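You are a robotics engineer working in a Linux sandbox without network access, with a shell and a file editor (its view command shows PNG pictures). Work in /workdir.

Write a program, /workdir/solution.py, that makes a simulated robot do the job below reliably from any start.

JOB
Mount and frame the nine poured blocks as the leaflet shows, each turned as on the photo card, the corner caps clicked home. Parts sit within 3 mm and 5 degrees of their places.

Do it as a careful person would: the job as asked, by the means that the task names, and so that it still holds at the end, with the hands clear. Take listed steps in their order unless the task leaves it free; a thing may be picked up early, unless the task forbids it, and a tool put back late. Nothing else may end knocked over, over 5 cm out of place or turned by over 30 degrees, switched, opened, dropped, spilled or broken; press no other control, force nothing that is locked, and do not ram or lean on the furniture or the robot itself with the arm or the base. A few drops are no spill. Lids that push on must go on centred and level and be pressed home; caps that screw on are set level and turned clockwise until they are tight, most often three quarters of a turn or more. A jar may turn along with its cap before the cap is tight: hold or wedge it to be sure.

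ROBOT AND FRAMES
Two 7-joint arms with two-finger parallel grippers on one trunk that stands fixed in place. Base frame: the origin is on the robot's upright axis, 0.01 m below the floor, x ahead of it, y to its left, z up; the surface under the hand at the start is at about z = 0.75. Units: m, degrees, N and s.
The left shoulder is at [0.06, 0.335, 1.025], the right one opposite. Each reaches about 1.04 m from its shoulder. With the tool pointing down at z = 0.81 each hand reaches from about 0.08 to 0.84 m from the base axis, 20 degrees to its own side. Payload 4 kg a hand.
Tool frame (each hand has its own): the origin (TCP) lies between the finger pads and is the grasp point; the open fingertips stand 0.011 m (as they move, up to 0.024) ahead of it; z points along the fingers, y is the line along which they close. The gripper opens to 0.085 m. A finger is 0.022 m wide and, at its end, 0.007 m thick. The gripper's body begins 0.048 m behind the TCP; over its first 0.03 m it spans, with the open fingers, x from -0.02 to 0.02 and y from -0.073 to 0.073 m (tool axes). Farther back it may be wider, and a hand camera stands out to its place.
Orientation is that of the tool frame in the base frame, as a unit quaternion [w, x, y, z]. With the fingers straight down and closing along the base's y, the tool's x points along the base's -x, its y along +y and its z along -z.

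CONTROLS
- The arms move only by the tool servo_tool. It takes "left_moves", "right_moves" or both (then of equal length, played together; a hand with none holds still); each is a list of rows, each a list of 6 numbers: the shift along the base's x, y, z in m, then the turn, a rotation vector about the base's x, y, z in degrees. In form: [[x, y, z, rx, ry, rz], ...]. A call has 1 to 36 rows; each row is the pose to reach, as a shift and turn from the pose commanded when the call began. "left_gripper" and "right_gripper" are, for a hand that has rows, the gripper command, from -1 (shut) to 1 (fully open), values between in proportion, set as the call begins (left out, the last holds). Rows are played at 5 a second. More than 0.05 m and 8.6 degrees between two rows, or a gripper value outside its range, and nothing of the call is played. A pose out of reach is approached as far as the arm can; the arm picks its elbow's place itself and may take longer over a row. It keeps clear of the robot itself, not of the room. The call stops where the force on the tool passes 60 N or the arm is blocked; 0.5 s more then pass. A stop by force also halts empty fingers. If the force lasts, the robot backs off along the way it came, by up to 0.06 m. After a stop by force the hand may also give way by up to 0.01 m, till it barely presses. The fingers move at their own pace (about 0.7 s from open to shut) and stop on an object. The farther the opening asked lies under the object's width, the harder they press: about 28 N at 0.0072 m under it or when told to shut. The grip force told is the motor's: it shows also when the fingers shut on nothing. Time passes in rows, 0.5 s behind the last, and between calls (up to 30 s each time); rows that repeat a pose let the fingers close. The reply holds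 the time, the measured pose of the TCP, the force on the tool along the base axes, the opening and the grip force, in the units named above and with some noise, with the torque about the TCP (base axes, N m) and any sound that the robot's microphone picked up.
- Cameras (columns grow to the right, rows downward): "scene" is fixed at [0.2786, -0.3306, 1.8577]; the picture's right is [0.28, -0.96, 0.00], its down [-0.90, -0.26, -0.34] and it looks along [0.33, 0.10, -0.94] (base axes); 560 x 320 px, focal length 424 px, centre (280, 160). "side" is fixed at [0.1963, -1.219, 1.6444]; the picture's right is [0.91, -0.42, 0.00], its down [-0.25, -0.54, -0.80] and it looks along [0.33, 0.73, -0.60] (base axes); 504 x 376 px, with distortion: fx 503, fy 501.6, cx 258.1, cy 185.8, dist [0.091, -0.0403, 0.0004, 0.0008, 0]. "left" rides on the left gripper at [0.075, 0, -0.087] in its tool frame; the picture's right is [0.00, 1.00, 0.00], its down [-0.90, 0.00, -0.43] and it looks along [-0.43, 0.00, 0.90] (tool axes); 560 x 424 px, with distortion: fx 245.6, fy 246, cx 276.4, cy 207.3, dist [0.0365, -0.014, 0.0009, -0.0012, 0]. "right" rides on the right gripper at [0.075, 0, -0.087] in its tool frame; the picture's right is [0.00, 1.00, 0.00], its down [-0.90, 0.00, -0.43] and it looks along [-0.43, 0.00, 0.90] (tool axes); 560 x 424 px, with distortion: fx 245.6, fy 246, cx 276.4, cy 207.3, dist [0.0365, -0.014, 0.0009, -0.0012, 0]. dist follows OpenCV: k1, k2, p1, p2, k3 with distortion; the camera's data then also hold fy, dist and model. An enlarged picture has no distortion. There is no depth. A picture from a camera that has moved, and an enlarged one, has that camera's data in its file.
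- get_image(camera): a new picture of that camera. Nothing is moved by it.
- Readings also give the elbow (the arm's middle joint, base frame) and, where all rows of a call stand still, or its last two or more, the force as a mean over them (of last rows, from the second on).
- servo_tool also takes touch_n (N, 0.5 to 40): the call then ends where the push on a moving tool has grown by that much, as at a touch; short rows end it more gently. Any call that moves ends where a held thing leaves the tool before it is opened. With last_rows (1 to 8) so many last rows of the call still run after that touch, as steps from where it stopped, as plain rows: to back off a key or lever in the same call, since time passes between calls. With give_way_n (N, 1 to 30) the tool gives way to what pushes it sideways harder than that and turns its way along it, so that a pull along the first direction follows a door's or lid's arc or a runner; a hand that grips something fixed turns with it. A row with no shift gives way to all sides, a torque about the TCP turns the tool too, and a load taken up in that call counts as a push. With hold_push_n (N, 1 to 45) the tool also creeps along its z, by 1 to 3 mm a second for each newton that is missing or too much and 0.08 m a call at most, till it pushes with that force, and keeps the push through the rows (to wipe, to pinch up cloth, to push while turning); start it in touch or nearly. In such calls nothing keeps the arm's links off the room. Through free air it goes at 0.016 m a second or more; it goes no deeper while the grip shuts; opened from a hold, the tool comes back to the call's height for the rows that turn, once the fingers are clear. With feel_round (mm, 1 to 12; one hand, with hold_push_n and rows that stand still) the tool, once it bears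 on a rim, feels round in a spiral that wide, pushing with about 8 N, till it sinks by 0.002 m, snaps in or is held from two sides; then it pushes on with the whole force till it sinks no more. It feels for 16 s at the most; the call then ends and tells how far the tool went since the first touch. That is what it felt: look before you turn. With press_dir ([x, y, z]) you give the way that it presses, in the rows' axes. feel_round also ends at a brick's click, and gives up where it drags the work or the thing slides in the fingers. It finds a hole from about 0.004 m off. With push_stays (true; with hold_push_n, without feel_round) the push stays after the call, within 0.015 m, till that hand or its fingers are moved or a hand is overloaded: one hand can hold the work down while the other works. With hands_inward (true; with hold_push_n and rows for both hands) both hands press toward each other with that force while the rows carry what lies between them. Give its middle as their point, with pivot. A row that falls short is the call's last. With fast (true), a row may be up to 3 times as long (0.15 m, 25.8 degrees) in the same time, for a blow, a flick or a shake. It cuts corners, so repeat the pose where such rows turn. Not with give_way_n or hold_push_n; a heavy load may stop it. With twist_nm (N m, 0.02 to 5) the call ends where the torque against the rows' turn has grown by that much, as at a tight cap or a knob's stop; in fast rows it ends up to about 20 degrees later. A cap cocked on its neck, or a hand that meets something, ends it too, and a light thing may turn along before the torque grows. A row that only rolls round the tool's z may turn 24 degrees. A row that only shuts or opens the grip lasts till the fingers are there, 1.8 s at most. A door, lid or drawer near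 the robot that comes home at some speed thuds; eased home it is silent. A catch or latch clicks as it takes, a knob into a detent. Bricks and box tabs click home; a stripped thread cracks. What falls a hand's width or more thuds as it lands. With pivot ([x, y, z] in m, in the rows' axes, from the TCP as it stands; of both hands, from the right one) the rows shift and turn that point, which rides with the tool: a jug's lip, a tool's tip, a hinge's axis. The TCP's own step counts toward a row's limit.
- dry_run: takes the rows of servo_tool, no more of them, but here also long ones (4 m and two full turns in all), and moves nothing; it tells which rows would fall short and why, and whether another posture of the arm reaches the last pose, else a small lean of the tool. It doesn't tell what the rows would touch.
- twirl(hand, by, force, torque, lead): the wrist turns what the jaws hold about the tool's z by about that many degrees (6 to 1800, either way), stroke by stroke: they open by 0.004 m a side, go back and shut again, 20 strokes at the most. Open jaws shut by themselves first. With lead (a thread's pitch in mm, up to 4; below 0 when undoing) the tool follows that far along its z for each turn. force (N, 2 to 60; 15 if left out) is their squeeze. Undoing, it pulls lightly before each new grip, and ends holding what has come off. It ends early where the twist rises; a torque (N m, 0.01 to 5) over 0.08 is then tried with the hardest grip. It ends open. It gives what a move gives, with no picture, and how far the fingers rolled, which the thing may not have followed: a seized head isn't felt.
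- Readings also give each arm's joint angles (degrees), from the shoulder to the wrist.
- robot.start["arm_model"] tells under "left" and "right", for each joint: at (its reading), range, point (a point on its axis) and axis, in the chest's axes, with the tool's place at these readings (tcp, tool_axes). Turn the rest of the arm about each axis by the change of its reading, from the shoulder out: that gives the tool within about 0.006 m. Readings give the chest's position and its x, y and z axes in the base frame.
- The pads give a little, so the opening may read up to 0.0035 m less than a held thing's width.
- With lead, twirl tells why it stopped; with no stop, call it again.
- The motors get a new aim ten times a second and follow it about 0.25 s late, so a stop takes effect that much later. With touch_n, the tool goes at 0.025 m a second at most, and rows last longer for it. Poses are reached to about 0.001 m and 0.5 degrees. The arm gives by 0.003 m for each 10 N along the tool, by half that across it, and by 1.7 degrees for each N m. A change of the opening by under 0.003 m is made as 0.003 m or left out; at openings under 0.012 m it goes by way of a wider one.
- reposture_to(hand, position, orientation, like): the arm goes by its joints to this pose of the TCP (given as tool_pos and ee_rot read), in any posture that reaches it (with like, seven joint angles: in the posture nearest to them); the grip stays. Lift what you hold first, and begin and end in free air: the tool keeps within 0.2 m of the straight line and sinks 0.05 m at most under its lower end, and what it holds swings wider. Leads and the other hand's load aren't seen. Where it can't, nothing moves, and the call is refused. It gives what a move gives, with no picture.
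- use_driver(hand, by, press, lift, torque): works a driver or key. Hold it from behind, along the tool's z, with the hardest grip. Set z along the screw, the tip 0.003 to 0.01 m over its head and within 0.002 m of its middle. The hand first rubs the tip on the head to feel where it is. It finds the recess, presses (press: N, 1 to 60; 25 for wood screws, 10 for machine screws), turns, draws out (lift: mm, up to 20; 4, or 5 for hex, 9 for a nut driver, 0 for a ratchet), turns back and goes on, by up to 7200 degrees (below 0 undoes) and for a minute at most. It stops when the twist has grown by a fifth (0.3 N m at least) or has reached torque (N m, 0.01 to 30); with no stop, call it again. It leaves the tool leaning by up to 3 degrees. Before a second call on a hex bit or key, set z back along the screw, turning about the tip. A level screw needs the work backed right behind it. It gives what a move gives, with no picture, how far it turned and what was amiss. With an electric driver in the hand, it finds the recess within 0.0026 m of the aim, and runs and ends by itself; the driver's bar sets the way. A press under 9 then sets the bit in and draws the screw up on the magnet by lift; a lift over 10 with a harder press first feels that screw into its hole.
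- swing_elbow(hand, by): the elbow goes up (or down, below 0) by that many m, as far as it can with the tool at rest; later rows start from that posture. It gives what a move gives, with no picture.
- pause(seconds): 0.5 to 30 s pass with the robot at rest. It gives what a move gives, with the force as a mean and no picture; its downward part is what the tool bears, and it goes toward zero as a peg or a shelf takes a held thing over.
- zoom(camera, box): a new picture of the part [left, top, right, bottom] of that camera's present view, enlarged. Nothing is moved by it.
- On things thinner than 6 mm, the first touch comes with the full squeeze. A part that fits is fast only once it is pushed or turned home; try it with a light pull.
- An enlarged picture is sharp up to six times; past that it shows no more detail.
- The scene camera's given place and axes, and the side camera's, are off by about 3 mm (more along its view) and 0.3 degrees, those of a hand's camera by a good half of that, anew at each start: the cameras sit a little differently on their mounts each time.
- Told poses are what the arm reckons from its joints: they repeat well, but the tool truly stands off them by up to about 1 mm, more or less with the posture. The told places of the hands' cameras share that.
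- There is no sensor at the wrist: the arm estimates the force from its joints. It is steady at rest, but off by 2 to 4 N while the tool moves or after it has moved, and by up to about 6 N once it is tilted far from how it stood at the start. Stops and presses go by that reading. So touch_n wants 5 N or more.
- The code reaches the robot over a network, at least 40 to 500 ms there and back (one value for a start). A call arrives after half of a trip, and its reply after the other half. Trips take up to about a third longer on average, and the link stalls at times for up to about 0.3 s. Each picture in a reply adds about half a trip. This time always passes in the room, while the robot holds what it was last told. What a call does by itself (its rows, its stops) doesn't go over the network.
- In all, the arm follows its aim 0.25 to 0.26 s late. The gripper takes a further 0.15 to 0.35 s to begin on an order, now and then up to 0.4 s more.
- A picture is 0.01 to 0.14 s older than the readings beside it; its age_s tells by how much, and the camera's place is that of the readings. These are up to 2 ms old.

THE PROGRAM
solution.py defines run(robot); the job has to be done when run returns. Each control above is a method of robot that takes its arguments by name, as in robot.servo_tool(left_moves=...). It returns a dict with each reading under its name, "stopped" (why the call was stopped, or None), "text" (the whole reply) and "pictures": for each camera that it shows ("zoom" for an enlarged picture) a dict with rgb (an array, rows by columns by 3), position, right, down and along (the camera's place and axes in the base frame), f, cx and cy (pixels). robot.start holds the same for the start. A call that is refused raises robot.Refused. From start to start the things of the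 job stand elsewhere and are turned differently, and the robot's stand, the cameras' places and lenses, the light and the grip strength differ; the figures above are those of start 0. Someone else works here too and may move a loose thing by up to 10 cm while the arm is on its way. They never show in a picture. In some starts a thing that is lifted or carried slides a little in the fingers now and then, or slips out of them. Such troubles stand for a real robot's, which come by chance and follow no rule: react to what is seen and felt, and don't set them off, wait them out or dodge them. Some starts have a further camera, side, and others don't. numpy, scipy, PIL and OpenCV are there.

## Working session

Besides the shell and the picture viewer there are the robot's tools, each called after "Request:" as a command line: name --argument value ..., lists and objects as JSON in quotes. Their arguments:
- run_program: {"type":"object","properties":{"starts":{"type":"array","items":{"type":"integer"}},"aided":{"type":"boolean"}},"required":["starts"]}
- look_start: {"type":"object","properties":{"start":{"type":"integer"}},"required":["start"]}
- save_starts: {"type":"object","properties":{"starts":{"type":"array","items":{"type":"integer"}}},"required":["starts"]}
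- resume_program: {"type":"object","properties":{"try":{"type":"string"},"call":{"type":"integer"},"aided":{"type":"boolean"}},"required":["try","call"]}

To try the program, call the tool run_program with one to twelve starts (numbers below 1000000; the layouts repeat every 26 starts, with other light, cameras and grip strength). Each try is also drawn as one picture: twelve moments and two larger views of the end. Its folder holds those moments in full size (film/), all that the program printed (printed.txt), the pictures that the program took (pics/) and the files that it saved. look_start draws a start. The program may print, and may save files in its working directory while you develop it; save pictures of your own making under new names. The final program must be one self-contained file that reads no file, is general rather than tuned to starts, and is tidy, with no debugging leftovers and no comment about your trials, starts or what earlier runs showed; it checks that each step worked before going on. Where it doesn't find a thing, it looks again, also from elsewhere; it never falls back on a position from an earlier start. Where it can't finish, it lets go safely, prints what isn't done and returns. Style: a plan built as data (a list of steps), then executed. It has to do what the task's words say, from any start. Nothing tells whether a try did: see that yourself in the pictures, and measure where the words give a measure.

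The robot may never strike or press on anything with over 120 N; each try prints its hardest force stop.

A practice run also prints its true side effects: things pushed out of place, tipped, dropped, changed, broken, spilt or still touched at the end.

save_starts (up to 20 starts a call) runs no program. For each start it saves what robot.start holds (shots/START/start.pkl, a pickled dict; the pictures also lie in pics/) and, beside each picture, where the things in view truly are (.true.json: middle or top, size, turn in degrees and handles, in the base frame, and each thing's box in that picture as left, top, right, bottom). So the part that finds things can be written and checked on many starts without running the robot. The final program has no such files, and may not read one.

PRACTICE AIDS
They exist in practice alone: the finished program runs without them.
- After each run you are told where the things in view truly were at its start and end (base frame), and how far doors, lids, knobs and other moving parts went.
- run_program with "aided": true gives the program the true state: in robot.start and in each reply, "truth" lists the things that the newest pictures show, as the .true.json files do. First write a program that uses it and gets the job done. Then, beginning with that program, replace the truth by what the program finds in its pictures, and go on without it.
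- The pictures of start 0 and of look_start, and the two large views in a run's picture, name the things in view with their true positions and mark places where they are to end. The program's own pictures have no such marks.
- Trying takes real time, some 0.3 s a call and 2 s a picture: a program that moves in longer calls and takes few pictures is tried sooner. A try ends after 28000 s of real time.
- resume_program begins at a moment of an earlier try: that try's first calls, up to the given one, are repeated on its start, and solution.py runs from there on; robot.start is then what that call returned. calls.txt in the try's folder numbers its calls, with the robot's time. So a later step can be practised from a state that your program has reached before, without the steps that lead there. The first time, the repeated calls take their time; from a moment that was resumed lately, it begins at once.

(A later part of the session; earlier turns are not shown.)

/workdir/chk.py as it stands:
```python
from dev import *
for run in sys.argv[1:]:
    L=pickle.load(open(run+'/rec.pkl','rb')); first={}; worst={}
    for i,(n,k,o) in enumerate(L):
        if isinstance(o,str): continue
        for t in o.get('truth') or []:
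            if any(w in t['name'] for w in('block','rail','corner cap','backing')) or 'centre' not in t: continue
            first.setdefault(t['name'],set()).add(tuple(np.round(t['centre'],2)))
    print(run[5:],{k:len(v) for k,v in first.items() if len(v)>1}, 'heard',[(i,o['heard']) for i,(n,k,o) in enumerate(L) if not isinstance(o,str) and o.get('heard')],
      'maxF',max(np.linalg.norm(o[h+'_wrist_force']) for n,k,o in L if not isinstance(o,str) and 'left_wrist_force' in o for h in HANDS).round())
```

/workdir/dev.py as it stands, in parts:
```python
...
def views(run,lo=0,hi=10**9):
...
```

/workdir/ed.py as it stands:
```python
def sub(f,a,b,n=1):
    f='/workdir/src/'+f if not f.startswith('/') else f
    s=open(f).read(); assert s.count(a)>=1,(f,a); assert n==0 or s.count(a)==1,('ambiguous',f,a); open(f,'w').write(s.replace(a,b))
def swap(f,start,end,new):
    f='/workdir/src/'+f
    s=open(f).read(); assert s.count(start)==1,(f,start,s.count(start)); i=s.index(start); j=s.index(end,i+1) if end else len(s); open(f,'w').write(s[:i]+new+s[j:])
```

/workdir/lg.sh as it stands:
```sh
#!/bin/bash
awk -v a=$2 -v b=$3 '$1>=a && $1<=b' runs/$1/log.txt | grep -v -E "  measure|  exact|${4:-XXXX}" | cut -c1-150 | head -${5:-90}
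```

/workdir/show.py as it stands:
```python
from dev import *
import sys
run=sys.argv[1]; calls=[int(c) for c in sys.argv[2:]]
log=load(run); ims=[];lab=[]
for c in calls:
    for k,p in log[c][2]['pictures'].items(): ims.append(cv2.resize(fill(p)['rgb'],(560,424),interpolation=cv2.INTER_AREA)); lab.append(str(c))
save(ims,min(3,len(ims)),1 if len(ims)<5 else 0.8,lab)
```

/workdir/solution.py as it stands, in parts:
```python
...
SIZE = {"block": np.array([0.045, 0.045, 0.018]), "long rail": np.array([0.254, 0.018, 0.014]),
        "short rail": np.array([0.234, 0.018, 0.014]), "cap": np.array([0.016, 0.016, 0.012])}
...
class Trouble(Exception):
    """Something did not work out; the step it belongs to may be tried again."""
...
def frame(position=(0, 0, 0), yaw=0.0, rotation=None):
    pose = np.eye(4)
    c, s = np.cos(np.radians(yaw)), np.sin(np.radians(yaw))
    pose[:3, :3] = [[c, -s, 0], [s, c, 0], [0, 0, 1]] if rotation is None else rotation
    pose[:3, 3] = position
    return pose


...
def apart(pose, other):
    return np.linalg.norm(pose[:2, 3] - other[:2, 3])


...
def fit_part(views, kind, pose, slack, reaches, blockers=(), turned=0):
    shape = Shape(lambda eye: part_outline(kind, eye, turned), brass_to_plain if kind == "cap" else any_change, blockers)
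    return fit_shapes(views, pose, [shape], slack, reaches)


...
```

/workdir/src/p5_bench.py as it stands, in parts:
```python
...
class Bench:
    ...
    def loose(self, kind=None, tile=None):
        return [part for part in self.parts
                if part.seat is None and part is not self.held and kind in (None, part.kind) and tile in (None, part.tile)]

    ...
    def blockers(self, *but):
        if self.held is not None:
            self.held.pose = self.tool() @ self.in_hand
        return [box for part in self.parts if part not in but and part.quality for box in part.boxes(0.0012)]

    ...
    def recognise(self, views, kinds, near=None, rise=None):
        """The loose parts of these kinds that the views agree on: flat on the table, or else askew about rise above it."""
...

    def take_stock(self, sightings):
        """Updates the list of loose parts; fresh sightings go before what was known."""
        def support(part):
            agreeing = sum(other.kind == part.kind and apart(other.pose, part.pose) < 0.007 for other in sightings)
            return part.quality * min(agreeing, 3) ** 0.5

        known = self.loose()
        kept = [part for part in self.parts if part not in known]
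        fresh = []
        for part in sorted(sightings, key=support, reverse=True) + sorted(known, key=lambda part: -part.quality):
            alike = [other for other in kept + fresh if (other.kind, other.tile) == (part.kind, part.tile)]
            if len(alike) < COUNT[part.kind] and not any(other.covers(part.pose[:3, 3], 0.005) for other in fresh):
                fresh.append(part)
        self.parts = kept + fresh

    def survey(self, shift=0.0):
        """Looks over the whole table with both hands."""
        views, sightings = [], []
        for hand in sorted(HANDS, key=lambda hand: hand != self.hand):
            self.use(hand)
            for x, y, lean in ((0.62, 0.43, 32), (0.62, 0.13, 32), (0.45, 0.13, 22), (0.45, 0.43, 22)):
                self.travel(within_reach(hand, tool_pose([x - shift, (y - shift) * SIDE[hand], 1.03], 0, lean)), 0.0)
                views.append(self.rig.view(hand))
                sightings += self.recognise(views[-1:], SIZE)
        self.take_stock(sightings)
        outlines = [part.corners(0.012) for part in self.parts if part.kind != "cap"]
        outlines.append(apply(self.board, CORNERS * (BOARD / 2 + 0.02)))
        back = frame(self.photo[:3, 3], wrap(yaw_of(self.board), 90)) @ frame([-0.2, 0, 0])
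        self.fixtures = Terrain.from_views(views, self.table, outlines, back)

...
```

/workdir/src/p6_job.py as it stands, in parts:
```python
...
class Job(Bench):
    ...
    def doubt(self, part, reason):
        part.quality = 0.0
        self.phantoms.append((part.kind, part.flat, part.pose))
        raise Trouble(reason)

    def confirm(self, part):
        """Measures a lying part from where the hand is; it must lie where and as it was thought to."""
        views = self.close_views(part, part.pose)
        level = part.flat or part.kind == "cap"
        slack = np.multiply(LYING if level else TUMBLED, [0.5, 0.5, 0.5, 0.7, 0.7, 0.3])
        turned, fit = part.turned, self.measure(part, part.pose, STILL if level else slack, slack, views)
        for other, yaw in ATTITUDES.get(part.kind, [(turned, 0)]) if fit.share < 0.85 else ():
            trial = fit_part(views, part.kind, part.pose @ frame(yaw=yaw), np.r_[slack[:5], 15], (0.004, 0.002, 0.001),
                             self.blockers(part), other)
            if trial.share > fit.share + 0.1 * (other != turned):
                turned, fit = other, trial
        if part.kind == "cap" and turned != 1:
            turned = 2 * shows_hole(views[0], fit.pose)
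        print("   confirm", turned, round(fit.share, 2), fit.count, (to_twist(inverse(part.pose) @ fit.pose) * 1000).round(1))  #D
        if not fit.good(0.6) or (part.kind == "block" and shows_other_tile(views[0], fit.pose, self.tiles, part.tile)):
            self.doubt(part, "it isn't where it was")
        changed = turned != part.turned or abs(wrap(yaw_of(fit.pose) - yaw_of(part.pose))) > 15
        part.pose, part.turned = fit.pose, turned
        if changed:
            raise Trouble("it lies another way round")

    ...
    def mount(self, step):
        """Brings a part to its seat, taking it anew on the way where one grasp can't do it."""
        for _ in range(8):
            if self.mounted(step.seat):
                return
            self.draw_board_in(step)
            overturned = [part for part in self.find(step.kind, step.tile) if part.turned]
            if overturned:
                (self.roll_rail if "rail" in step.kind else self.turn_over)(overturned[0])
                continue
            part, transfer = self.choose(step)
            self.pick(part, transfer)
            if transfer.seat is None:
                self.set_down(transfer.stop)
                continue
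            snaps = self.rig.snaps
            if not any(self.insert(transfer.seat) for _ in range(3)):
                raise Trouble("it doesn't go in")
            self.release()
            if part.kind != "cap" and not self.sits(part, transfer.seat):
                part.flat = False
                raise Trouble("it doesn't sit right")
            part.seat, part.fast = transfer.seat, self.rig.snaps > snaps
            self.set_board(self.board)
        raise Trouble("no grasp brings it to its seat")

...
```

Request:
run_program --starts '[208,220,221,222,223,224,225,226,227,228,229,230]'

```text
start 208: the program ran to its end; ended at 973 s after 482 calls; force stops 0; side effects: none; picture: runs/028_start208/film.png
truly, at the start (base frame, m): backing board middle [0.519, -0.177, 0.764], turned 86.0 degrees; purple poured block middle [0.61, -0.53, 0.755], turned -1.0 degrees; pink poured block middle [0.773, -0.561, 0.755], turned 131.0 degrees; red poured block middle [0.476, -0.534, 0.755], turned 49.0 degrees; blue poured block middle [0.795, -0.428, 0.755], turned -161.0 degrees; white poured block middle [0.692, -0.442, 0.755], turned 78.0 degrees; orange poured block middle [0.737, -0.143, 0.755], turned -115.0 degrees; teal poured block middle [0.567, -0.446, 0.755], turned -105.0 degrees; green poured block middle [0.783, -0.241, 0.755], turned 161.0 degrees; yellow poured block middle [0.434, -0.349, 0.755], turned -166.0 degrees; long frame rail middle [0.64, 0.013, 0.753], turned 176.0 degrees; short frame rail middle [0.673, 0.052, 0.753], turned -1.0 degrees; long frame rail middle [0.698, 0.101, 0.753], turned -8.0 degrees; short frame rail middle [0.801, 0.169, 0.753], turned 3.0 degrees; corner cap middle [0.568, 0.303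, 0.752], turned 42.0 degrees; corner cap middle [0.767, 0.293, 0.752], turned 167.0 degrees
truly, at the end (base frame, m): backing board middle [0.519, -0.177, 0.764], turned 87.0 degrees; purple poured block middle [0.464, -0.237, 0.766], turned 87.0 degrees; pink poured block middle [0.469, -0.174, 0.766], turned 86.0 degrees; red poured block middle [0.472, -0.112, 0.766], turned 87.0 degrees; blue poured block middle [0.527, -0.24, 0.766], turned 86.0 degrees; white poured block middle [0.531, -0.178, 0.766], turned 87.0 degrees; orange poured block middle [0.534, -0.117, 0.766], turned 86.0 degrees; teal poured block middle [0.589, -0.243, 0.766], turned 87.0 degrees; green poured block middle [0.593, -0.181, 0.766], turned 86.0 degrees; yellow poured block middle [0.597, -0.12, 0.766], turned 86.0 degrees; long frame rail middle [0.525, -0.286, 0.768], turned 176.0 degrees; short frame rail middle [0.412, -0.171, 0.768], turned -93.0 degrees; long frame rail middle [0.537, -0.07, 0.768], turned -3.0 degrees; short frame rail middle [0.649, -0.185, 0.768], turned -93.0 degrees; corner cap middle [0.642, -0.293, 0.781], turned -70.0 degrees; corner cap middle [0.655, -0.078, 0.781], turned 131.0 degrees
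 105 top middle block: it slipped out of the fingers
 261 left rail: it lies another way round
 482 The picture is mounted and framed.

start 220: the program ran to its end; ended at 1014 s after 507 calls; force stops 0; side effects: none; picture: runs/028_start220/film.png
truly, at the start (base frame, m): backing board middle [0.652, 0.009, 0.751], turned -96.0 degrees; purple poured block middle [0.715, -0.34, 0.742], turned -64.0 degrees; pink poured block middle [0.642, -0.404, 0.742], turned 91.0 degrees; red poured block middle [0.776, -0.176, 0.742], turned 21.0 degrees; blue poured block middle [0.686, -0.238, 0.742], turned -175.0 degrees; white poured block middle [0.568, -0.314, 0.742], turned -70.0 degrees; orange poured block middle [0.666, -0.174, 0.742], turned 178.0 degrees; teal poured block middle [0.59, -0.209, 0.742], turned -110.0 degrees; green poured block middle [0.376, -0.05, 0.742], turned 148.0 degrees; yellow poured block middle [0.453, -0.361, 0.742], turned -32.0 degrees; long frame rail middle [0.638, 0.171, 0.74], turned 3.0 degrees; short frame rail middle [0.739, 0.369, 0.74], turned 3.0 degrees; long frame rail middle [0.656, 0.283, 0.74], turned 1.0 degrees; short frame rail middle [0.459, 0.411, 0.74], turned 84.0 degrees; corner cap middle [0.687, 0.469, 0.739], turned 22.0 degrees; corner cap middle [0.556, 0.405, 0.739], turned -86.0 degrees
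truly, at the end (base frame, m): backing board middle [0.652, 0.009, 0.751], turned -96.0 degrees; purple poured block middle [0.709, 0.066, 0.753], turned -96.0 degrees; pink poured block middle [0.703, 0.004, 0.753], turned -96.0 degrees; red poured block middle [0.696, -0.057, 0.753], turned -96.0 degrees; blue poured block middle [0.648, 0.073, 0.753], turned -96.0 degrees; white poured block middle [0.641, 0.011, 0.753], turned -96.0 degrees; orange poured block middle [0.634, -0.05, 0.753], turned -96.0 degrees; teal poured block middle [0.586, 0.079, 0.753], turned -96.0 degrees; green poured block middle [0.579, 0.018, 0.753], turned -96.0 degrees; yellow poured block middle [0.573, -0.045, 0.753], turned -96.0 degrees; long frame rail middle [0.652, 0.118, 0.755], turned -6.0 degrees; short frame rail middle [0.523, 0.023, 0.755], turned -96.0 degrees; long frame rail middle [0.63, -0.097, 0.755], turned -6.0 degrees; short frame rail middle [0.758, -0.002, 0.755], turned 84.0 degrees; corner cap middle [0.512, -0.085, 0.768], turned -27.0 degrees; corner cap middle [0.534, 0.13, 0.768], turned -114.0 degrees
 200 bottom middle block: it isn't where it was
 295 top rail: it slipped out of the fingers
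 302 top rail: it lies another way round
 507 The picture is mounted and framed.

start 221: the program ran to its end; ended at 1278 s after 508 calls; force stops 0; side effects: none; picture: runs/028_start221/film.png
truly, at the start (base frame, m): backing board middle [0.722, -0.05, 0.753], turned -87.0 degrees; purple poured block middle [0.697, -0.331, 0.744], turned -40.0 degrees; pink poured block middle [0.626, -0.526, 0.744], turned -127.0 degrees; red poured block middle [0.853, -0.436, 0.744], turned -15.0 degrees; blue poured block middle [0.829, -0.292, 0.744], turned 21.0 degrees; white poured block middle [0.532, -0.384, 0.744], turned -158.0 degrees; orange poured block middle [0.645, -0.249, 0.744], turned -101.0 degrees; teal poured block middle [0.497, -0.274, 0.744], turned 65.0 degrees; green poured block middle [0.676, -0.41, 0.744], turned 122.0 degrees; yellow poured block middle [0.717, -0.5, 0.744], turned -121.0 degrees; long frame rail middle [0.737, 0.114, 0.742], turned -1.0 degrees; short frame rail middle [0.732, 0.183, 0.742], turned -3.0 degrees; long frame rail middle [0.73, 0.227, 0.742], turned -2.0 degrees; short frame rail middle [0.923, 0.295, 0.742], turned -111.0 degrees; corner cap middle [0.782, 0.286, 0.741], turned 48.0 degrees; corner cap middle [0.741, 0.339, 0.741], turned -83.0 degrees
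truly, at the end (base frame, m): backing board middle [0.648, -0.054, 0.753], turned -87.0 degrees; purple poured block middle [0.696, 0.011, 0.755], turned -87.0 degrees; pink poured block middle [0.699, -0.052, 0.755], turned -87.0 degrees; red poured block middle [0.702, -0.113, 0.755], turned -87.0 degrees; blue poured block middle [0.634, 0.007, 0.755], turned -87.0 degrees; white poured block middle [0.637, -0.054, 0.755], turned -87.0 degrees; orange poured block middle [0.64, -0.116, 0.755], turned -87.0 degrees; teal poured block middle [0.573, 0.005, 0.755], turned -87.0 degrees; green poured block middle [0.575, -0.057, 0.755], turned -87.0 degrees; yellow poured block middle [0.578, -0.119, 0.755], turned -87.0 degrees; long frame rail middle [0.632, 0.054, 0.757], turned 3.0 degrees; short frame rail middle [0.755, -0.048, 0.757], turned 93.0 degrees; long frame rail middle [0.642, -0.163, 0.757], turned 3.0 degrees; short frame rail middle [0.519, -0.06, 0.757], turned -87.0 degrees; corner cap middle [0.76, -0.157, 0.77], turned 58.0 degrees; corner cap middle [0.514, 0.048, 0.77], turned -113.0 degrees
 508 The picture is mounted and framed.

start 222: the program ran to its end; ended at 964 s after 477 calls; force stops 0; side effects: none; picture: runs/028_start222/film.png
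truly, at the start (base frame, m): backing board middle [0.595, -0.03, 0.754], turned -89.0 degrees; purple poured block middle [0.583, -0.478, 0.745], turned 13.0 degrees; pink poured block middle [0.392, -0.251, 0.745], turned -25.0 degrees; red poured block middle [0.591, -0.273, 0.745], turned 21.0 degrees; blue poured block middle [0.801, -0.369, 0.745], turned -180.0 degrees; white poured block middle [0.695, -0.325, 0.745], turned 25.0 degrees; orange poured block middle [0.563, -0.381, 0.745], turned 160.0 degrees; teal poured block middle [0.72, -0.498, 0.745], turned 62.0 degrees; green poured block middle [0.766, -0.238, 0.745], turned -134.0 degrees; yellow poured block middle [0.502, -0.244, 0.745], turned -131.0 degrees; long frame rail middle [0.677, 0.13, 0.743], turned 5.0 degrees; short frame rail middle [0.508, 0.422, 0.743], turned 2.0 degrees; long frame rail middle [0.595, 0.207, 0.743], turned -11.0 degrees; short frame rail middle [0.586, 0.297, 0.743], turned 178.0 degrees; corner cap middle [0.65, 0.353, 0.742], turned -109.0 degrees; corner cap middle [0.459, 0.354, 0.742], turned 24.0 degrees
truly, at the end (base frame, m): backing board middle [0.595, -0.03, 0.754], turned -89.0 degrees; purple poured block middle [0.645, 0.033, 0.756], turned -90.0 degrees; pink poured block middle [0.646, -0.029, 0.756], turned -89.0 degrees; red poured block middle [0.647, -0.091, 0.756], turned -89.0 degrees; blue poured block middle [0.583, 0.032, 0.756], turned -89.0 degrees; white poured block middle [0.584, -0.03, 0.756], turned -89.0 degrees; orange poured block middle [0.584, -0.091, 0.756], turned -89.0 degrees; teal poured block middle [0.521, 0.032, 0.756], turned -89.0 degrees; green poured block middle [0.522, -0.03, 0.756], turned -89.0 degrees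; yellow poured block middle [0.522, -0.092, 0.756], turned -89.0 degrees; long frame rail middle [0.582, 0.078, 0.758], turned 0.0 degrees; short frame rail middle [0.465, -0.031, 0.758], turned -89.0 degrees; long frame rail middle [0.584, -0.138, 0.758], turned 0.0 degrees; short frame rail middle [0.702, -0.029, 0.758], turned -89.0 degrees; corner cap middle [0.7, 0.079, 0.771], turned -124.0 degrees; corner cap middle [0.464, 0.077, 0.771], turned -9.0 degrees
 477 The picture is mounted and framed.

start 223: the program ran to its end; ended at 1083 s after 503 calls; force stops 0; side effects: none; picture: runs/028_start223/film.png
truly, at the start (base frame, m): backing board middle [0.656, -0.092, 0.75], turned -94.0 degrees; purple poured block middle [0.698, -0.517, 0.741], turned 40.0 degrees; pink poured block middle [0.637, -0.587, 0.741], turned 5.0 degrees; red poured block middle [0.478, -0.314, 0.741], turned 51.0 degrees; blue poured block middle [0.639, -0.285, 0.741], turned 59.0 degrees; white poured block middle [0.622, -0.516, 0.741], turned 85.0 degrees; orange poured block middle [0.389, -0.377, 0.741], turned -92.0 degrees; teal poured block middle [0.375, -0.451, 0.741], turned 174.0 degrees; green poured block middle [0.719, -0.344, 0.741], turned 45.0 degrees; yellow poured block middle [0.56, -0.395, 0.741], turned -150.0 degrees; long frame rail middle [0.686, 0.052, 0.739], turned -5.0 degrees; short frame rail middle [0.515, 0.156, 0.739], turned 168.0 degrees; long frame rail middle [0.917, 0.326, 0.739], turned -148.0 degrees; short frame rail middle [0.63, 0.216, 0.739], turned -5.0 degrees; corner cap middle [0.743, 0.103, 0.738], turned -1.0 degrees; corner cap middle [0.561, 0.313, 0.738], turned 116.0 degrees
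truly, at the end (base frame, m): backing board middle [0.657, -0.092, 0.75], turned -94.0 degrees; purple poured block middle [0.711, -0.033, 0.752], turned -94.0 degrees; pink poured block middle [0.707, -0.095, 0.752], turned -93.0 degrees; red poured block middle [0.703, -0.157, 0.752], turned -94.0 degrees; blue poured block middle [0.649, -0.03, 0.752], turned -94.0 degrees; white poured block middle [0.645, -0.091, 0.752], turned -93.0 degrees; orange poured block middle [0.642, -0.153, 0.752], turned -94.0 degrees; teal poured block middle [0.588, -0.025, 0.752], turned -93.0 degrees; green poured block middle [0.584, -0.087, 0.752], turned -94.0 degrees; yellow poured block middle [0.58, -0.149, 0.752], turned -94.0 degrees; long frame rail middle [0.652, 0.017, 0.754], turned -4.0 degrees; short frame rail middle [0.764, -0.098, 0.754], turned -94.0 degrees; long frame rail middle [0.639, -0.199, 0.754], turned 177.0 degrees; short frame rail middle [0.528, -0.084, 0.754], turned -94.0 degrees; corner cap middle [0.77, 0.009, 0.767], turned -3.0 degrees; corner cap middle [0.521, -0.192, 0.767], turned 75.0 degrees
 503 The picture is mounted and framed.

start 224: the program ran to its end; ended at 1129 s after 550 calls; force stops 0; side effects: none; picture: runs/028_start224/film.png
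truly, at the start (base frame, m): backing board middle [0.7, 0.116, 0.762], turned -80.0 degrees; purple poured block middle [0.756, -0.337, 0.753], turned -103.0 degrees; pink poured block middle [0.757, -0.251, 0.753], turned 85.0 degrees; red poured block middle [0.548, -0.062, 0.753], turned 106.0 degrees; blue poured block middle [0.682, -0.081, 0.753], turned 106.0 degrees; white poured block middle [0.592, -0.129, 0.753], turned -158.0 degrees; orange poured block middle [0.649, -0.263, 0.753], turned -166.0 degrees; teal poured block middle [0.844, -0.019, 0.753], turned -76.0 degrees; green poured block middle [0.913, -0.146, 0.753], turned -143.0 degrees; yellow poured block middle [0.759, -0.073, 0.753], turned 134.0 degrees; long frame rail middle [0.626, 0.258, 0.751], turned 10.0 degrees; short frame rail middle [0.687, 0.32, 0.751], turned 12.0 degrees; long frame rail middle [0.713, 0.388, 0.751], turned 10.0 degrees; short frame rail middle [0.728, 0.46, 0.751], turned 6.0 degrees; corner cap middle [0.457, 0.319, 0.75], turned 89.0 degrees; corner cap middle [0.733, 0.52, 0.75], turned 156.0 degrees
truly, at the end (base frame, m): backing board middle [0.7, 0.116, 0.762], turned -80.0 degrees; purple poured block middle [0.74, 0.186, 0.764], turned -80.0 degrees; pink poured block middle [0.75, 0.126, 0.764], turned -80.0 degrees; red poured block middle [0.761, 0.064, 0.764], turned -80.0 degrees; blue poured block middle [0.678, 0.176, 0.764], turned -80.0 degrees; white poured block middle [0.689, 0.115, 0.764], turned -80.0 degrees; orange poured block middle [0.699, 0.054, 0.764], turned -80.0 degrees; teal poured block middle [0.618, 0.164, 0.764], turned -80.0 degrees; green poured block middle [0.628, 0.104, 0.764], turned -79.0 degrees; yellow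 poured block middle [0.639, 0.043, 0.764], turned -80.0 degrees; long frame rail middle [0.67, 0.221, 0.766], turned 10.0 degrees; short frame rail middle [0.805, 0.135, 0.766], turned -80.0 degrees; long frame rail middle [0.708, 0.007, 0.766], turned 10.0 degrees; short frame rail middle [0.572, 0.093, 0.766], turned -80.0 degrees; corner cap middle [0.786, 0.241, 0.78], turned 162.0 degrees; corner cap middle [0.591, -0.013, 0.78], turned 104.0 degrees
 550 The picture is mounted and framed.

start 225: the program ran to its end; ended at 1234 s after 538 calls; force stops 0; side effects: none; picture: runs/028_start225/film.png
truly, at the start (base frame, m): backing board middle [0.627, -0.141, 0.749], turned -91.0 degrees; purple poured block middle [0.751, -0.367, 0.74], turned 180.0 degrees; pink poured block middle [0.713, -0.59, 0.74], turned -124.0 degrees; red poured block middle [0.484, -0.518, 0.74], turned -14.0 degrees; blue poured block middle [0.707, -0.503, 0.74], turned -113.0 degrees; white poured block middle [0.571, -0.553, 0.74], turned 109.0 degrees; orange poured block middle [0.434, -0.279, 0.74], turned 157.0 degrees; teal poured block middle [0.504, -0.363, 0.74], turned 58.0 degrees; green poured block middle [0.608, -0.313, 0.74], turned -179.0 degrees; yellow poured block middle [0.549, -0.447, 0.74], turned -84.0 degrees; long frame rail middle [0.534, 0.036, 0.738], turned -1.0 degrees; short frame rail middle [0.602, 0.076, 0.738], turned -2.0 degrees; long frame rail middle [0.599, 0.117, 0.738], turned -1.0 degrees; short frame rail middle [0.646, 0.179, 0.738], turned -7.0 degrees; corner cap middle [0.431, 0.279, 0.737], turned 159.0 degrees; corner cap middle [0.48, 0.166, 0.737], turned -152.0 degrees
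truly, at the end (base frame, m): backing board middle [0.566, -0.106, 0.749], turned -91.0 degrees; purple poured block middle [0.618, -0.045, 0.751], turned -91.0 degrees; pink poured block middle [0.616, -0.106, 0.751], turned -91.0 degrees; red poured block middle [0.615, -0.169, 0.751], turned -91.0 degrees; blue poured block middle [0.556, -0.043, 0.751], turned -91.0 degrees; white poured block middle [0.555, -0.105, 0.751], turned -91.0 degrees; orange poured block middle [0.553, -0.167, 0.751], turned -91.0 degrees; teal poured block middle [0.494, -0.042, 0.751], turned -91.0 degrees; green poured block middle [0.493, -0.104, 0.751], turned -91.0 degrees; yellow poured block middle [0.492, -0.167, 0.751], turned -91.0 degrees; long frame rail middle [0.556, 0.002, 0.753], turned -1.0 degrees; short frame rail middle [0.672, -0.108, 0.753], turned 89.0 degrees; long frame rail middle [0.552, -0.214, 0.753], turned -1.0 degrees; short frame rail middle [0.437, -0.103, 0.753], turned -91.0 degrees; corner cap middle [0.67, -0.216, 0.767], turned 110.0 degrees; corner cap middle [0.674, 0.0, 0.767], turned -179.0 degrees
  46 calibrate the left camera: the board isn't where it was
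 415 top left cap: it slipped out of the fingers
 538 The picture is mounted and framed.

start 226: the program ran to its end; ended at 1184 s after 524 calls; force stops 0; side effects: none; picture: runs/028_start226/film.png
truly, at the start (base frame, m): backing board middle [0.639, -0.125, 0.768], turned -92.0 degrees; purple poured block middle [0.616, -0.384, 0.759], turned 4.0 degrees; pink poured block middle [0.443, -0.298, 0.759], turned -72.0 degrees; red poured block middle [0.53, -0.436, 0.759], turned -39.0 degrees; blue poured block middle [0.575, -0.303, 0.759], turned -149.0 degrees; white poured block middle [0.373, -0.41, 0.759], turned -38.0 degrees; orange poured block middle [0.717, -0.53, 0.759], turned 76.0 degrees; teal poured block middle [0.45, -0.548, 0.759], turned 179.0 degrees; green poured block middle [0.717, -0.317, 0.759], turned 173.0 degrees; yellow poured block middle [0.579, -0.525, 0.759], turned -28.0 degrees; long frame rail middle [0.607, 0.047, 0.757], turned 1.0 degrees; short frame rail middle [0.637, 0.09, 0.757], turned 0.0 degrees; long frame rail middle [0.688, 0.303, 0.757], turned -172.0 degrees; short frame rail middle [0.614, 0.165, 0.757], turned 9.0 degrees; corner cap middle [0.659, 0.244, 0.756], turned 37.0 degrees; corner cap middle [0.798, 0.168, 0.756], turned -65.0 degrees
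truly, at the end (base frame, m): backing board middle [0.545, -0.126, 0.768], turned -92.0 degrees; purple poured block middle [0.598, -0.065, 0.77], turned -92.0 degrees; pink poured block middle [0.596, -0.127, 0.77], turned -92.0 degrees; red poured block middle [0.594, -0.19, 0.77], turned -92.0 degrees; blue poured block middle [0.536, -0.065, 0.77], turned -92.0 degrees; white poured block middle [0.533, -0.126, 0.77], turned -92.0 degrees; orange poured block middle [0.532, -0.188, 0.77], turned -91.0 degrees; teal poured block middle [0.474, -0.062, 0.77], turned -92.0 degrees; green poured block middle [0.472, -0.124, 0.77], turned -92.0 degrees; yellow poured block middle [0.47, -0.186, 0.77], turned -92.0 degrees; long frame rail middle [0.537, -0.018, 0.772], turned -2.0 degrees; short frame rail middle [0.652, -0.13, 0.772], turned 88.0 degrees; long frame rail middle [0.53, -0.234, 0.772], turned 178.0 degrees; short frame rail middle [0.415, -0.122, 0.772], turned -92.0 degrees; corner cap middle [0.419, -0.015, 0.785], turned -5.0 degrees; corner cap middle [0.412, -0.231, 0.785], turned -118.0 degrees
  62 calibrate the right camera: the board isn't where it was
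 107 top left block: it slipped out of the fingers
 254 bottom middle block: it slipped out of the fingers
 301 left rail: it lies another way round
 524 The picture is mounted and framed.

start 227: the program ran to its end; ended at 1000 s after 497 calls; force stops 0; side effects: none; picture: runs/028_start227/film.png
truly, at the start (base frame, m): backing board middle [0.685, -0.133, 0.767], turned -96.0 degrees; purple poured block middle [0.604, -0.455, 0.758], turned -81.0 degrees; pink poured block middle [0.402, -0.154, 0.758], turned -114.0 degrees; red poured block middle [0.677, -0.397, 0.758], turned -6.0 degrees; blue poured block middle [0.749, -0.495, 0.758], turned 60.0 degrees; white poured block middle [0.58, -0.336, 0.758], turned 163.0 degrees; orange poured block middle [0.513, -0.529, 0.758], turned -73.0 degrees; teal poured block middle [0.672, -0.57, 0.758], turned 101.0 degrees; green poured block middle [0.735, -0.336, 0.758], turned -172.0 degrees; yellow poured block middle [0.492, -0.352, 0.758], turned 89.0 degrees; long frame rail middle [0.577, 0.064, 0.756], turned -12.0 degrees; short frame rail middle [0.774, 0.066, 0.756], turned -12.0 degrees; long frame rail middle [0.805, 0.102, 0.756], turned -12.0 degrees; short frame rail middle [0.725, 0.272, 0.756], turned 168.0 degrees; corner cap middle [0.548, 0.186, 0.755], turned 68.0 degrees; corner cap middle [0.807, 0.01, 0.755], turned -155.0 degrees
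truly, at the end (base frame, m): backing board middle [0.611, -0.114, 0.767], turned -96.0 degrees; purple poured block middle [0.668, -0.058, 0.769], turned -96.0 degrees; pink poured block middle [0.661, -0.119, 0.769], turned -96.0 degrees; red poured block middle [0.655, -0.182, 0.769], turned -96.0 degrees; blue poured block middle [0.606, -0.051, 0.769], turned -96.0 degrees; white poured block middle [0.6, -0.113, 0.769], turned -96.0 degrees; orange poured block middle [0.593, -0.174, 0.769], turned -96.0 degrees; teal poured block middle [0.545, -0.045, 0.769], turned -96.0 degrees; green poured block middle [0.538, -0.106, 0.769], turned -96.0 degrees; yellow poured block middle [0.531, -0.168, 0.769], turned -96.0 degrees; long frame rail middle [0.611, -0.006, 0.771], turned -6.0 degrees; short frame rail middle [0.717, -0.125, 0.771], turned 84.0 degrees; long frame rail middle [0.588, -0.221, 0.771], turned -6.0 degrees; short frame rail middle [0.482, -0.101, 0.771], turned 84.0 degrees; corner cap middle [0.705, -0.233, 0.784], turned 27.0 degrees; corner cap middle [0.728, -0.018, 0.784], turned -164.0 degrees
  46 calibrate the left camera: the board isn't where it was
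 372 top left cap: it lies another way round
 497 The picture is mounted and framed.

start 228: the program ran to its end; ended at 1028 s after 507 calls; force stops 0; side effects: none; picture: runs/028_start228/film.png
truly, at the start (base frame, m): backing board middle [0.66, 0.064, 0.762], turned -82.0 degrees; purple poured block middle [0.721, -0.36, 0.753], turned -142.0 degrees; pink poured block middle [0.802, -0.336, 0.753], turned -113.0 degrees; red poured block middle [0.362, -0.042, 0.753], turned -140.0 degrees; blue poured block middle [0.635, -0.336, 0.753], turned 105.0 degrees; white poured block middle [0.529, -0.374, 0.753], turned 86.0 degrees; orange poured block middle [0.767, -0.189, 0.753], turned 122.0 degrees; teal poured block middle [0.585, -0.156, 0.753], turned -83.0 degrees; green poured block middle [0.674, -0.214, 0.753], turned 39.0 degrees; yellow poured block middle [0.582, -0.258, 0.753], turned -154.0 degrees; long frame rail middle [0.589, 0.218, 0.751], turned -173.0 degrees; short frame rail middle [0.601, 0.299, 0.751], turned 6.0 degrees; long frame rail middle [0.621, 0.34, 0.751], turned 4.0 degrees; short frame rail middle [0.601, 0.406, 0.751], turned 15.0 degrees; corner cap middle [0.461, 0.247, 0.75], turned 74.0 degrees; corner cap middle [0.844, 0.481, 0.75], turned -7.0 degrees
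truly, at the end (base frame, m): backing board middle [0.602, 0.046, 0.762], turned -82.0 degrees; purple poured block middle [0.644, 0.114, 0.764], turned -82.0 degrees; pink poured block middle [0.652, 0.053, 0.764], turned -82.0 degrees; red poured block middle [0.661, -0.008, 0.764], turned -81.0 degrees; blue poured block middle [0.582, 0.105, 0.764], turned -82.0 degrees; white poured block middle [0.591, 0.044, 0.764], turned -82.0 degrees; orange poured block middle [0.6, -0.017, 0.764], turned -82.0 degrees; teal poured block middle [0.521, 0.097, 0.764], turned -82.0 degrees; green poured block middle [0.53, 0.036, 0.764], turned -82.0 degrees; yellow poured block middle [0.538, -0.025, 0.764], turned -82.0 degrees; long frame rail middle [0.576, 0.151, 0.766], turned -172.0 degrees; short frame rail middle [0.708, 0.06, 0.766], turned -82.0 degrees; long frame rail middle [0.606, -0.063, 0.766], turned 8.0 degrees; short frame rail middle [0.473, 0.028, 0.766], turned -82.0 degrees; corner cap middle [0.692, 0.168, 0.779], turned 61.0 degrees; corner cap middle [0.489, -0.08, 0.779], turned -95.0 degrees
  48 calibrate the left camera: the board isn't where it was
 507 The picture is mounted and framed.

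start 229: the program ran to its end; ended at 974 s after 481 calls; force stops 0; side effects: none; picture: runs/028_start229/film.png
truly, at the start (base frame, m): backing board middle [0.593, -0.001, 0.768], turned -93.0 degrees; purple poured block middle [0.681, -0.334, 0.759], turned 47.0 degrees; pink poured block middle [0.736, -0.432, 0.759], turned 49.0 degrees; red poured block middle [0.395, -0.151, 0.759], turned -4.0 degrees; blue poured block middle [0.78, -0.177, 0.759], turned -59.0 degrees; white poured block middle [0.464, -0.326, 0.759], turned 51.0 degrees; orange poured block middle [0.627, -0.171, 0.759], turned -76.0 degrees; teal poured block middle [0.645, -0.247, 0.759], turned -164.0 degrees; green poured block middle [0.559, -0.379, 0.759], turned -167.0 degrees; yellow poured block middle [0.527, -0.249, 0.759], turned -98.0 degrees; long frame rail middle [0.586, 0.157, 0.757], turned 1.0 degrees; short frame rail middle [0.629, 0.237, 0.757], turned 9.0 degrees; long frame rail middle [0.63, 0.284, 0.757], turned 2.0 degrees; short frame rail middle [0.631, 0.335, 0.757], turned 2.0 degrees; corner cap middle [0.789, 0.264, 0.756], turned 124.0 degrees; corner cap middle [0.41, 0.453, 0.756], turned 92.0 degrees
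truly, at the end (base frame, m): backing board middle [0.594, -0.001, 0.768], turned -93.0 degrees; purple poured block middle [0.647, 0.059, 0.77], turned -92.0 degrees; pink poured block middle [0.644, -0.003, 0.77], turned -92.0 degrees; red poured block middle [0.642, -0.065, 0.77], turned -92.0 degrees; blue poured block middle [0.585, 0.062, 0.77], turned -93.0 degrees; white poured block middle [0.582, 0.0, 0.77], turned -93.0 degrees; orange poured block middle [0.579, -0.062, 0.77], turned -93.0 degrees; teal poured block middle [0.523, 0.065, 0.77], turned -93.0 degrees; green poured block middle [0.521, 0.003, 0.77], turned -93.0 degrees; yellow poured block middle [0.517, -0.059, 0.77], turned -93.0 degrees; long frame rail middle [0.586, 0.108, 0.772], turned -2.0 degrees; short frame rail middle [0.7, -0.005, 0.772], turned -92.0 degrees; long frame rail middle [0.577, -0.108, 0.772], turned -2.0 degrees; short frame rail middle [0.464, 0.005, 0.772], turned -93.0 degrees; corner cap middle [0.469, 0.113, 0.785], turned 121.0 degrees; corner cap middle [0.459, -0.103, 0.785], turned 23.0 degrees
 481 The picture is mounted and framed.

start 230: the program ran to its end; ended at 1015 s after 484 calls; force stops 0; side effects: none; picture: runs/028_start230/film.png
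truly, at the start (base frame, m): backing board middle [0.667, -0.189, 0.755], turned -99.0 degrees; purple poured block middle [0.553, -0.642, 0.746], turned -103.0 degrees; pink poured block middle [0.495, -0.45, 0.746], turned -24.0 degrees; red poured block middle [0.426, -0.319, 0.746], turned -142.0 degrees; blue poured block middle [0.733, -0.519, 0.746], turned 42.0 degrees; white poured block middle [0.682, -0.622, 0.746], turned 133.0 degrees; orange poured block middle [0.582, -0.399, 0.746], turned 13.0 degrees; teal poured block middle [0.603, -0.501, 0.746], turned 16.0 degrees; green poured block middle [0.722, -0.384, 0.746], turned 14.0 degrees; yellow poured block middle [0.512, -0.556, 0.746], turned 127.0 degrees; long frame rail middle [0.706, -0.015, 0.744], turned -10.0 degrees; short frame rail middle [0.861, 0.236, 0.744], turned 8.0 degrees; long frame rail middle [0.829, 0.057, 0.744], turned -10.0 degrees; short frame rail middle [0.446, 0.092, 0.744], turned 20.0 degrees; corner cap middle [0.51, -0.034, 0.743], turned 39.0 degrees; corner cap middle [0.908, 0.132, 0.743], turned 176.0 degrees
truly, at the end (base frame, m): backing board middle [0.667, -0.189, 0.755], turned -99.0 degrees; purple poured block middle [0.727, -0.136, 0.757], turned -99.0 degrees; pink poured block middle [0.717, -0.197, 0.757], turned -99.0 degrees; red poured block middle [0.708, -0.258, 0.757], turned -99.0 degrees; blue poured block middle [0.665, -0.127, 0.757], turned -99.0 degrees; white poured block middle [0.656, -0.188, 0.757], turned -99.0 degrees; orange poured block middle [0.645, -0.249, 0.757], turned -99.0 degrees; teal poured block middle [0.605, -0.117, 0.757], turned -99.0 degrees; green poured block middle [0.595, -0.178, 0.757], turned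 -99.0 degrees; yellow poured block middle [0.585, -0.239, 0.757], turned -99.0 degrees; long frame rail middle [0.673, -0.081, 0.759], turned -9.0 degrees; short frame rail middle [0.539, -0.169, 0.759], turned -99.0 degrees; long frame rail middle [0.639, -0.294, 0.759], turned -9.0 degrees; short frame rail middle [0.772, -0.206, 0.759], turned -99.0 degrees; corner cap middle [0.789, -0.099, 0.773], turned 71.0 degrees; corner cap middle [0.522, -0.275, 0.773], turned 171.0 degrees
 484 The picture is mounted and framed.
```

```bash
cd /workdir; python3 chk.py runs/028_* | cut -c1-170; ./lg.sh 028_start208 256 268 XXXX 12; ./lg.sh 028_start226 296 308 XXXX 12; ./lg.sh 028_start227 368 380 XXXX 14; python3 show.py runs/028_start227 372
```

```text
028_start208 {} heard [(393, 'snap'), (421, 'snap'), (452, 'snap'), (480, 'snap')] maxF 30.0
028_start220 {} heard [(410, 'snap'), (442, 'snap'), (472, 'snap'), (505, 'snap')] maxF 35.0
028_start221 {} heard [(419, 'snap'), (451, 'snap'), (477, 'snap'), (506, 'snap')] maxF 25.0
028_start222 {} heard [(389, 'snap'), (420, 'snap'), (448, 'snap'), (475, 'snap')] maxF 28.0
028_start223 {} heard [(410, 'snap'), (441, 'snap'), (471, 'snap'), (501, 'snap')] maxF 29.0
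028_start224 {} heard [(452, 'snap'), (488, 'snap'), (516, 'snap'), (548, 'snap')] maxF 26.0
028_start225 {} heard [(447, 'snap'), (478, 'snap'), (504, 'snap'), (536, 'snap')] maxF 32.0
028_start226 {} heard [(437, 'snap'), (464, 'snap'), (491, 'snap'), (522, 'snap')] maxF 33.0
028_start227 {} heard [(403, 'snap'), (434, 'snap'), (465, 'snap'), (495, 'snap')] maxF 27.0
028_start228 {} heard [(413, 'snap'), (445, 'snap'), (476, 'snap'), (505, 'snap')] maxF 30.0
028_start229 {} heard [(394, 'snap'), (424, 'snap'), (453, 'snap'), (479, 'snap')] maxF 32.0
028_start230 {} heard [(394, 'snap'), (426, 'snap'), (455, 'snap'), (482, 'snap')] maxF 21.0
 257    sits 0.97 107 [-0.2  0.5 -0.7  0.8 -0.5 -4.9]
 257 left rail 582.3
 257    roll left 448 [0.65       0.         0.77557236] 4 3
 261    confirm 0 0.74 102 [ 1.2 -1.6  0.4 -0.1  2.7 -1.7]
 261 left rail: it lies another way round
 261 left rail 595.2
 261   route 2.0 right [ 0.668  0.011  0.773 -3.978  4.876 -0.054] 0.028 seat
 265    confirm 0 0.75 98 [-0.3 -0.1  0.4 -0.3  2.2  1.7]
 268    grip 0.018 24.0 [-0.5 -0.1 -0.2  4.3  2.7 -6.1]
 298    sits 0.99 109 [ 0.2  0.7 -0.7 -0.3 -0.6  3.1]
 298 left rail 728.3
 298    roll right 388 [0.65       0.03       0.81025018] 19 17
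 301    confirm 0 0.6 75 [ 1.4 -0.9 -0.2  0.2  1.1 -0.2]
 301 left rail: it lies another way round
 301 left rail 734.0
 301   route 1.4 right [ 0.627  0.047  0.779  0.789 15.084  0.05 ] 0.034 seat
 304    confirm 0 0.9 90 [ 2.3 -0.1 -0.1  0.2  2.6 -0.1]
 307    grip 0.018 31.6 [-0.  -0.1 -0.2  0.4  3.   0.4]
 370    sits 0.84 68 [-0.4 -0.5 -0.2 -0.1  0.5  1.1]
 370 top left cap 759.5
 370   route 1.1 left [  0.802   0.015   0.777 -30.668  25.004  -0.002] 0.032 seat
 372    confirm 0 0.89 50 [  0.   -0.9  -0.    0.2   0.3 262.9]
 372 top left cap: it lies another way round
 372 top left cap 765.9
 372   route 1.2 left [ 0.801  0.012  0.777 -0.611 24.985  0.008] 0.032 seat
 374    confirm 0 0.8 45 [  -0.1   -0.1   -0.    -0.     0.4 -201.5]
 377    grip 0.0159 29.8 [-0.1 -0.5 -0.5 -5.  -1.8  3.7]
```

View /workdir/runs/028_start221/film.png

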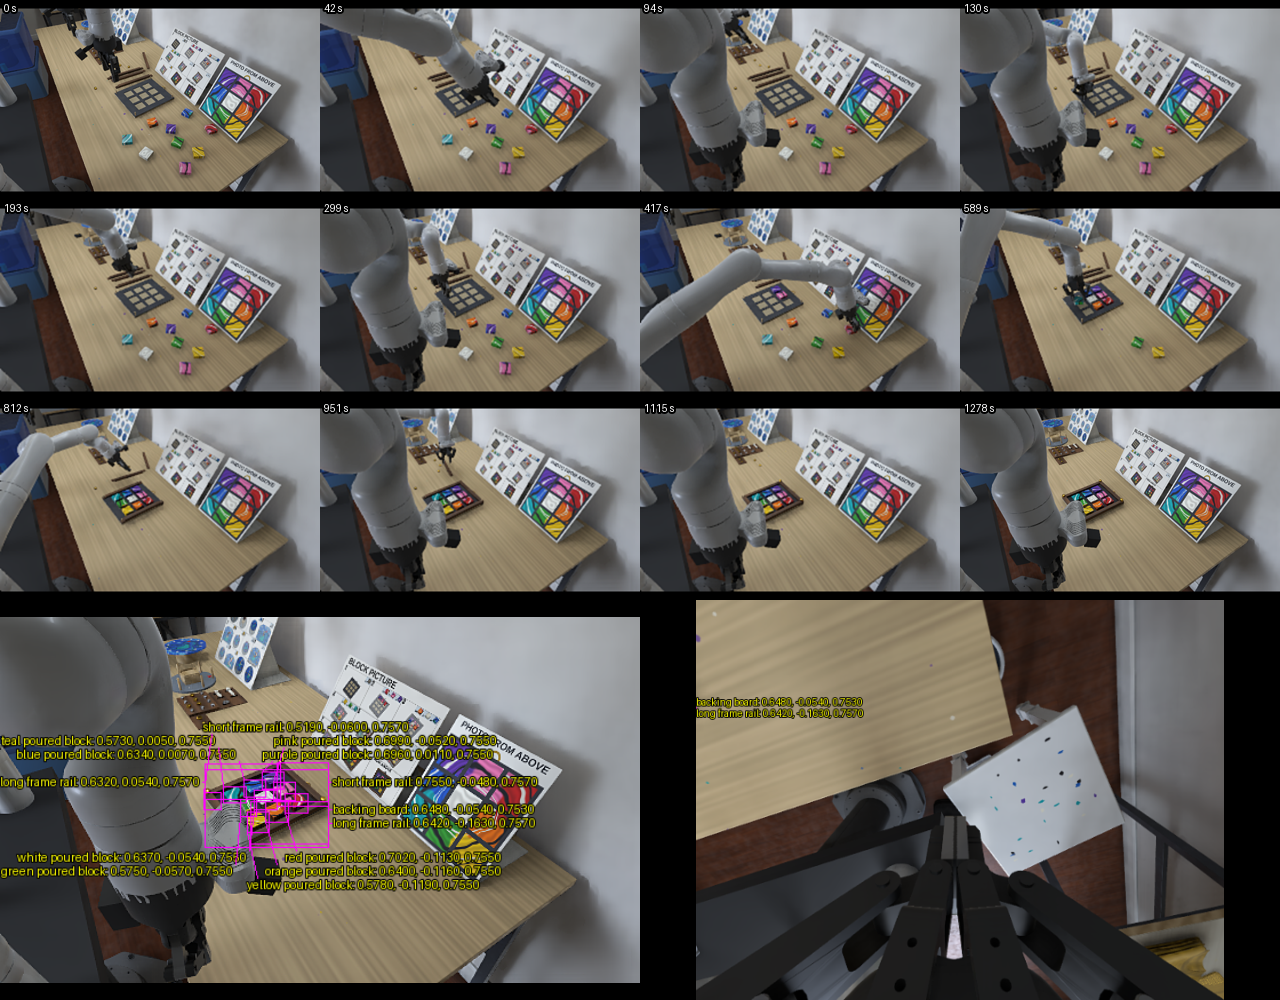

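```bash
cd /workdir && python3 - <<'E'
from ed import *
swap('p5_bench.py','    def take_stock','        known = self.loose()','''    def take_stock(self, sightings):
        """Updates the list of loose parts; what was known outweighs a sighting only if it was seen better in that place."""
        def support(part):
            agreeing = sum(other.kind == part.kind and apart(other.pose, part.pose) < 0.007 for other in sightings)
            there = any(other.tile == part.tile and apart(other.pose, part.pose) < 0.013 for other in sightings)
            return part.quality * np.clip(agreeing, there, 3) ** 0.5, part.quality

''')
sub('p5_bench.py','sorted(sightings, key=support, reverse=True) + sorted(known, key=lambda part: -part.quality):','sorted(sightings + known, key=support, reverse=True):')
sub('p5_bench.py','''                sightings += self.recognise(views[-1:], SIZE)
''','''                sightings += self.recognise(views[-1:], SIZE)
        for part in self.loose():
            part.quality /= 2
''')
sub('p6_job.py','''            trial = fit_part(views, part.kind, part.pose @ frame(yaw=yaw), np.r_[slack[:5], 15], (0.004, 0.002, 0.001),
                             self.blockers(part), other)''','''            trial = fit_part(views, part.kind, part.pose @ frame(yaw=yaw), np.r_[slack[:5], 15 if other == 1 else 3],
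                             (0.004, 0.002, 0.001), self.blockers(part), other)''')
sub('p6_job.py','''                raise Trouble("it doesn't go in")''','''                part.quality = 0.0
                raise Trouble("it doesn't go in")''')
E
./build.sh; cat inject.py; cat inject.py >> solution.py
```

```text
_P={'block':0.35,'long rail':0.5,'short rail':0.5,'cap':0.45}; _rng=None; _due=[None]; _n={}
_pick=Job.pick
def _pick2(self,part,transfer):
    global _rng
    _rng=_rng or np.random.default_rng(int(self.rig.robot.start['left_tool_pos'][0]*1e4))
    _due[0]=None; _pick(self,part,transfer)
    if _rng.random()<_P[part.kind]: _due[0]=[self,int(_rng.integers(3,45)),part]
Job.pick=_pick2
_play=Rig.play
def _play2(self,hand,poses,opening=None,**o):
    d=_due[0]
    if d and d[0].held is d[2] and d[0].hand==hand:
        if d[1]>len(poses): d[1]=max(1,d[1]-len(poses)-3)
        else:
            _due[0]=None; _play(self,hand,poses[:d[1]],opening,**o); a=self.aim[hand]; w=d[2].width
            j=d[0]; h=j.terrain().clearance(a@j.in_hand,underside(SIZE[d[2].kind],.01),j.table)
            r=_rng.uniform(-1,1)*12*(h>.008 and (a@j.in_hand)[2,3]-j.table>.012)
            b=a@frame([0,0,.02])@from_twist([0,0,0,np.radians(r),0,0])@frame([0,0,-.02])
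            if j.terrain().clearance(b,hand_points(.05),j.table)<.003 or not reachable(hand,b): b=a; r=0
            _play(self,hand,between(hand,[a,b],.02)); _play(self,hand,[b]*4,min(.085,w+.02))
            if abs(r)>30: _play(self,hand,[b@frame([0,0,-.06])]*2,fast=True); _play(self,hand,between(hand,[self.aim[hand],shifted(a,UP*.03)],.02))
            else: _play(self,hand,between(hand,[b,shifted(a,UP*.03)],.02))
            _play(self,hand,[self.aim[hand]]*6,w-.009); print('  INJECT',d[2].kind,a[:3,3].round(3),round(r))
            return 'the held thing left the tool'
    return _play(self,hand,poses,opening,**o)
Rig.play=_play2
```

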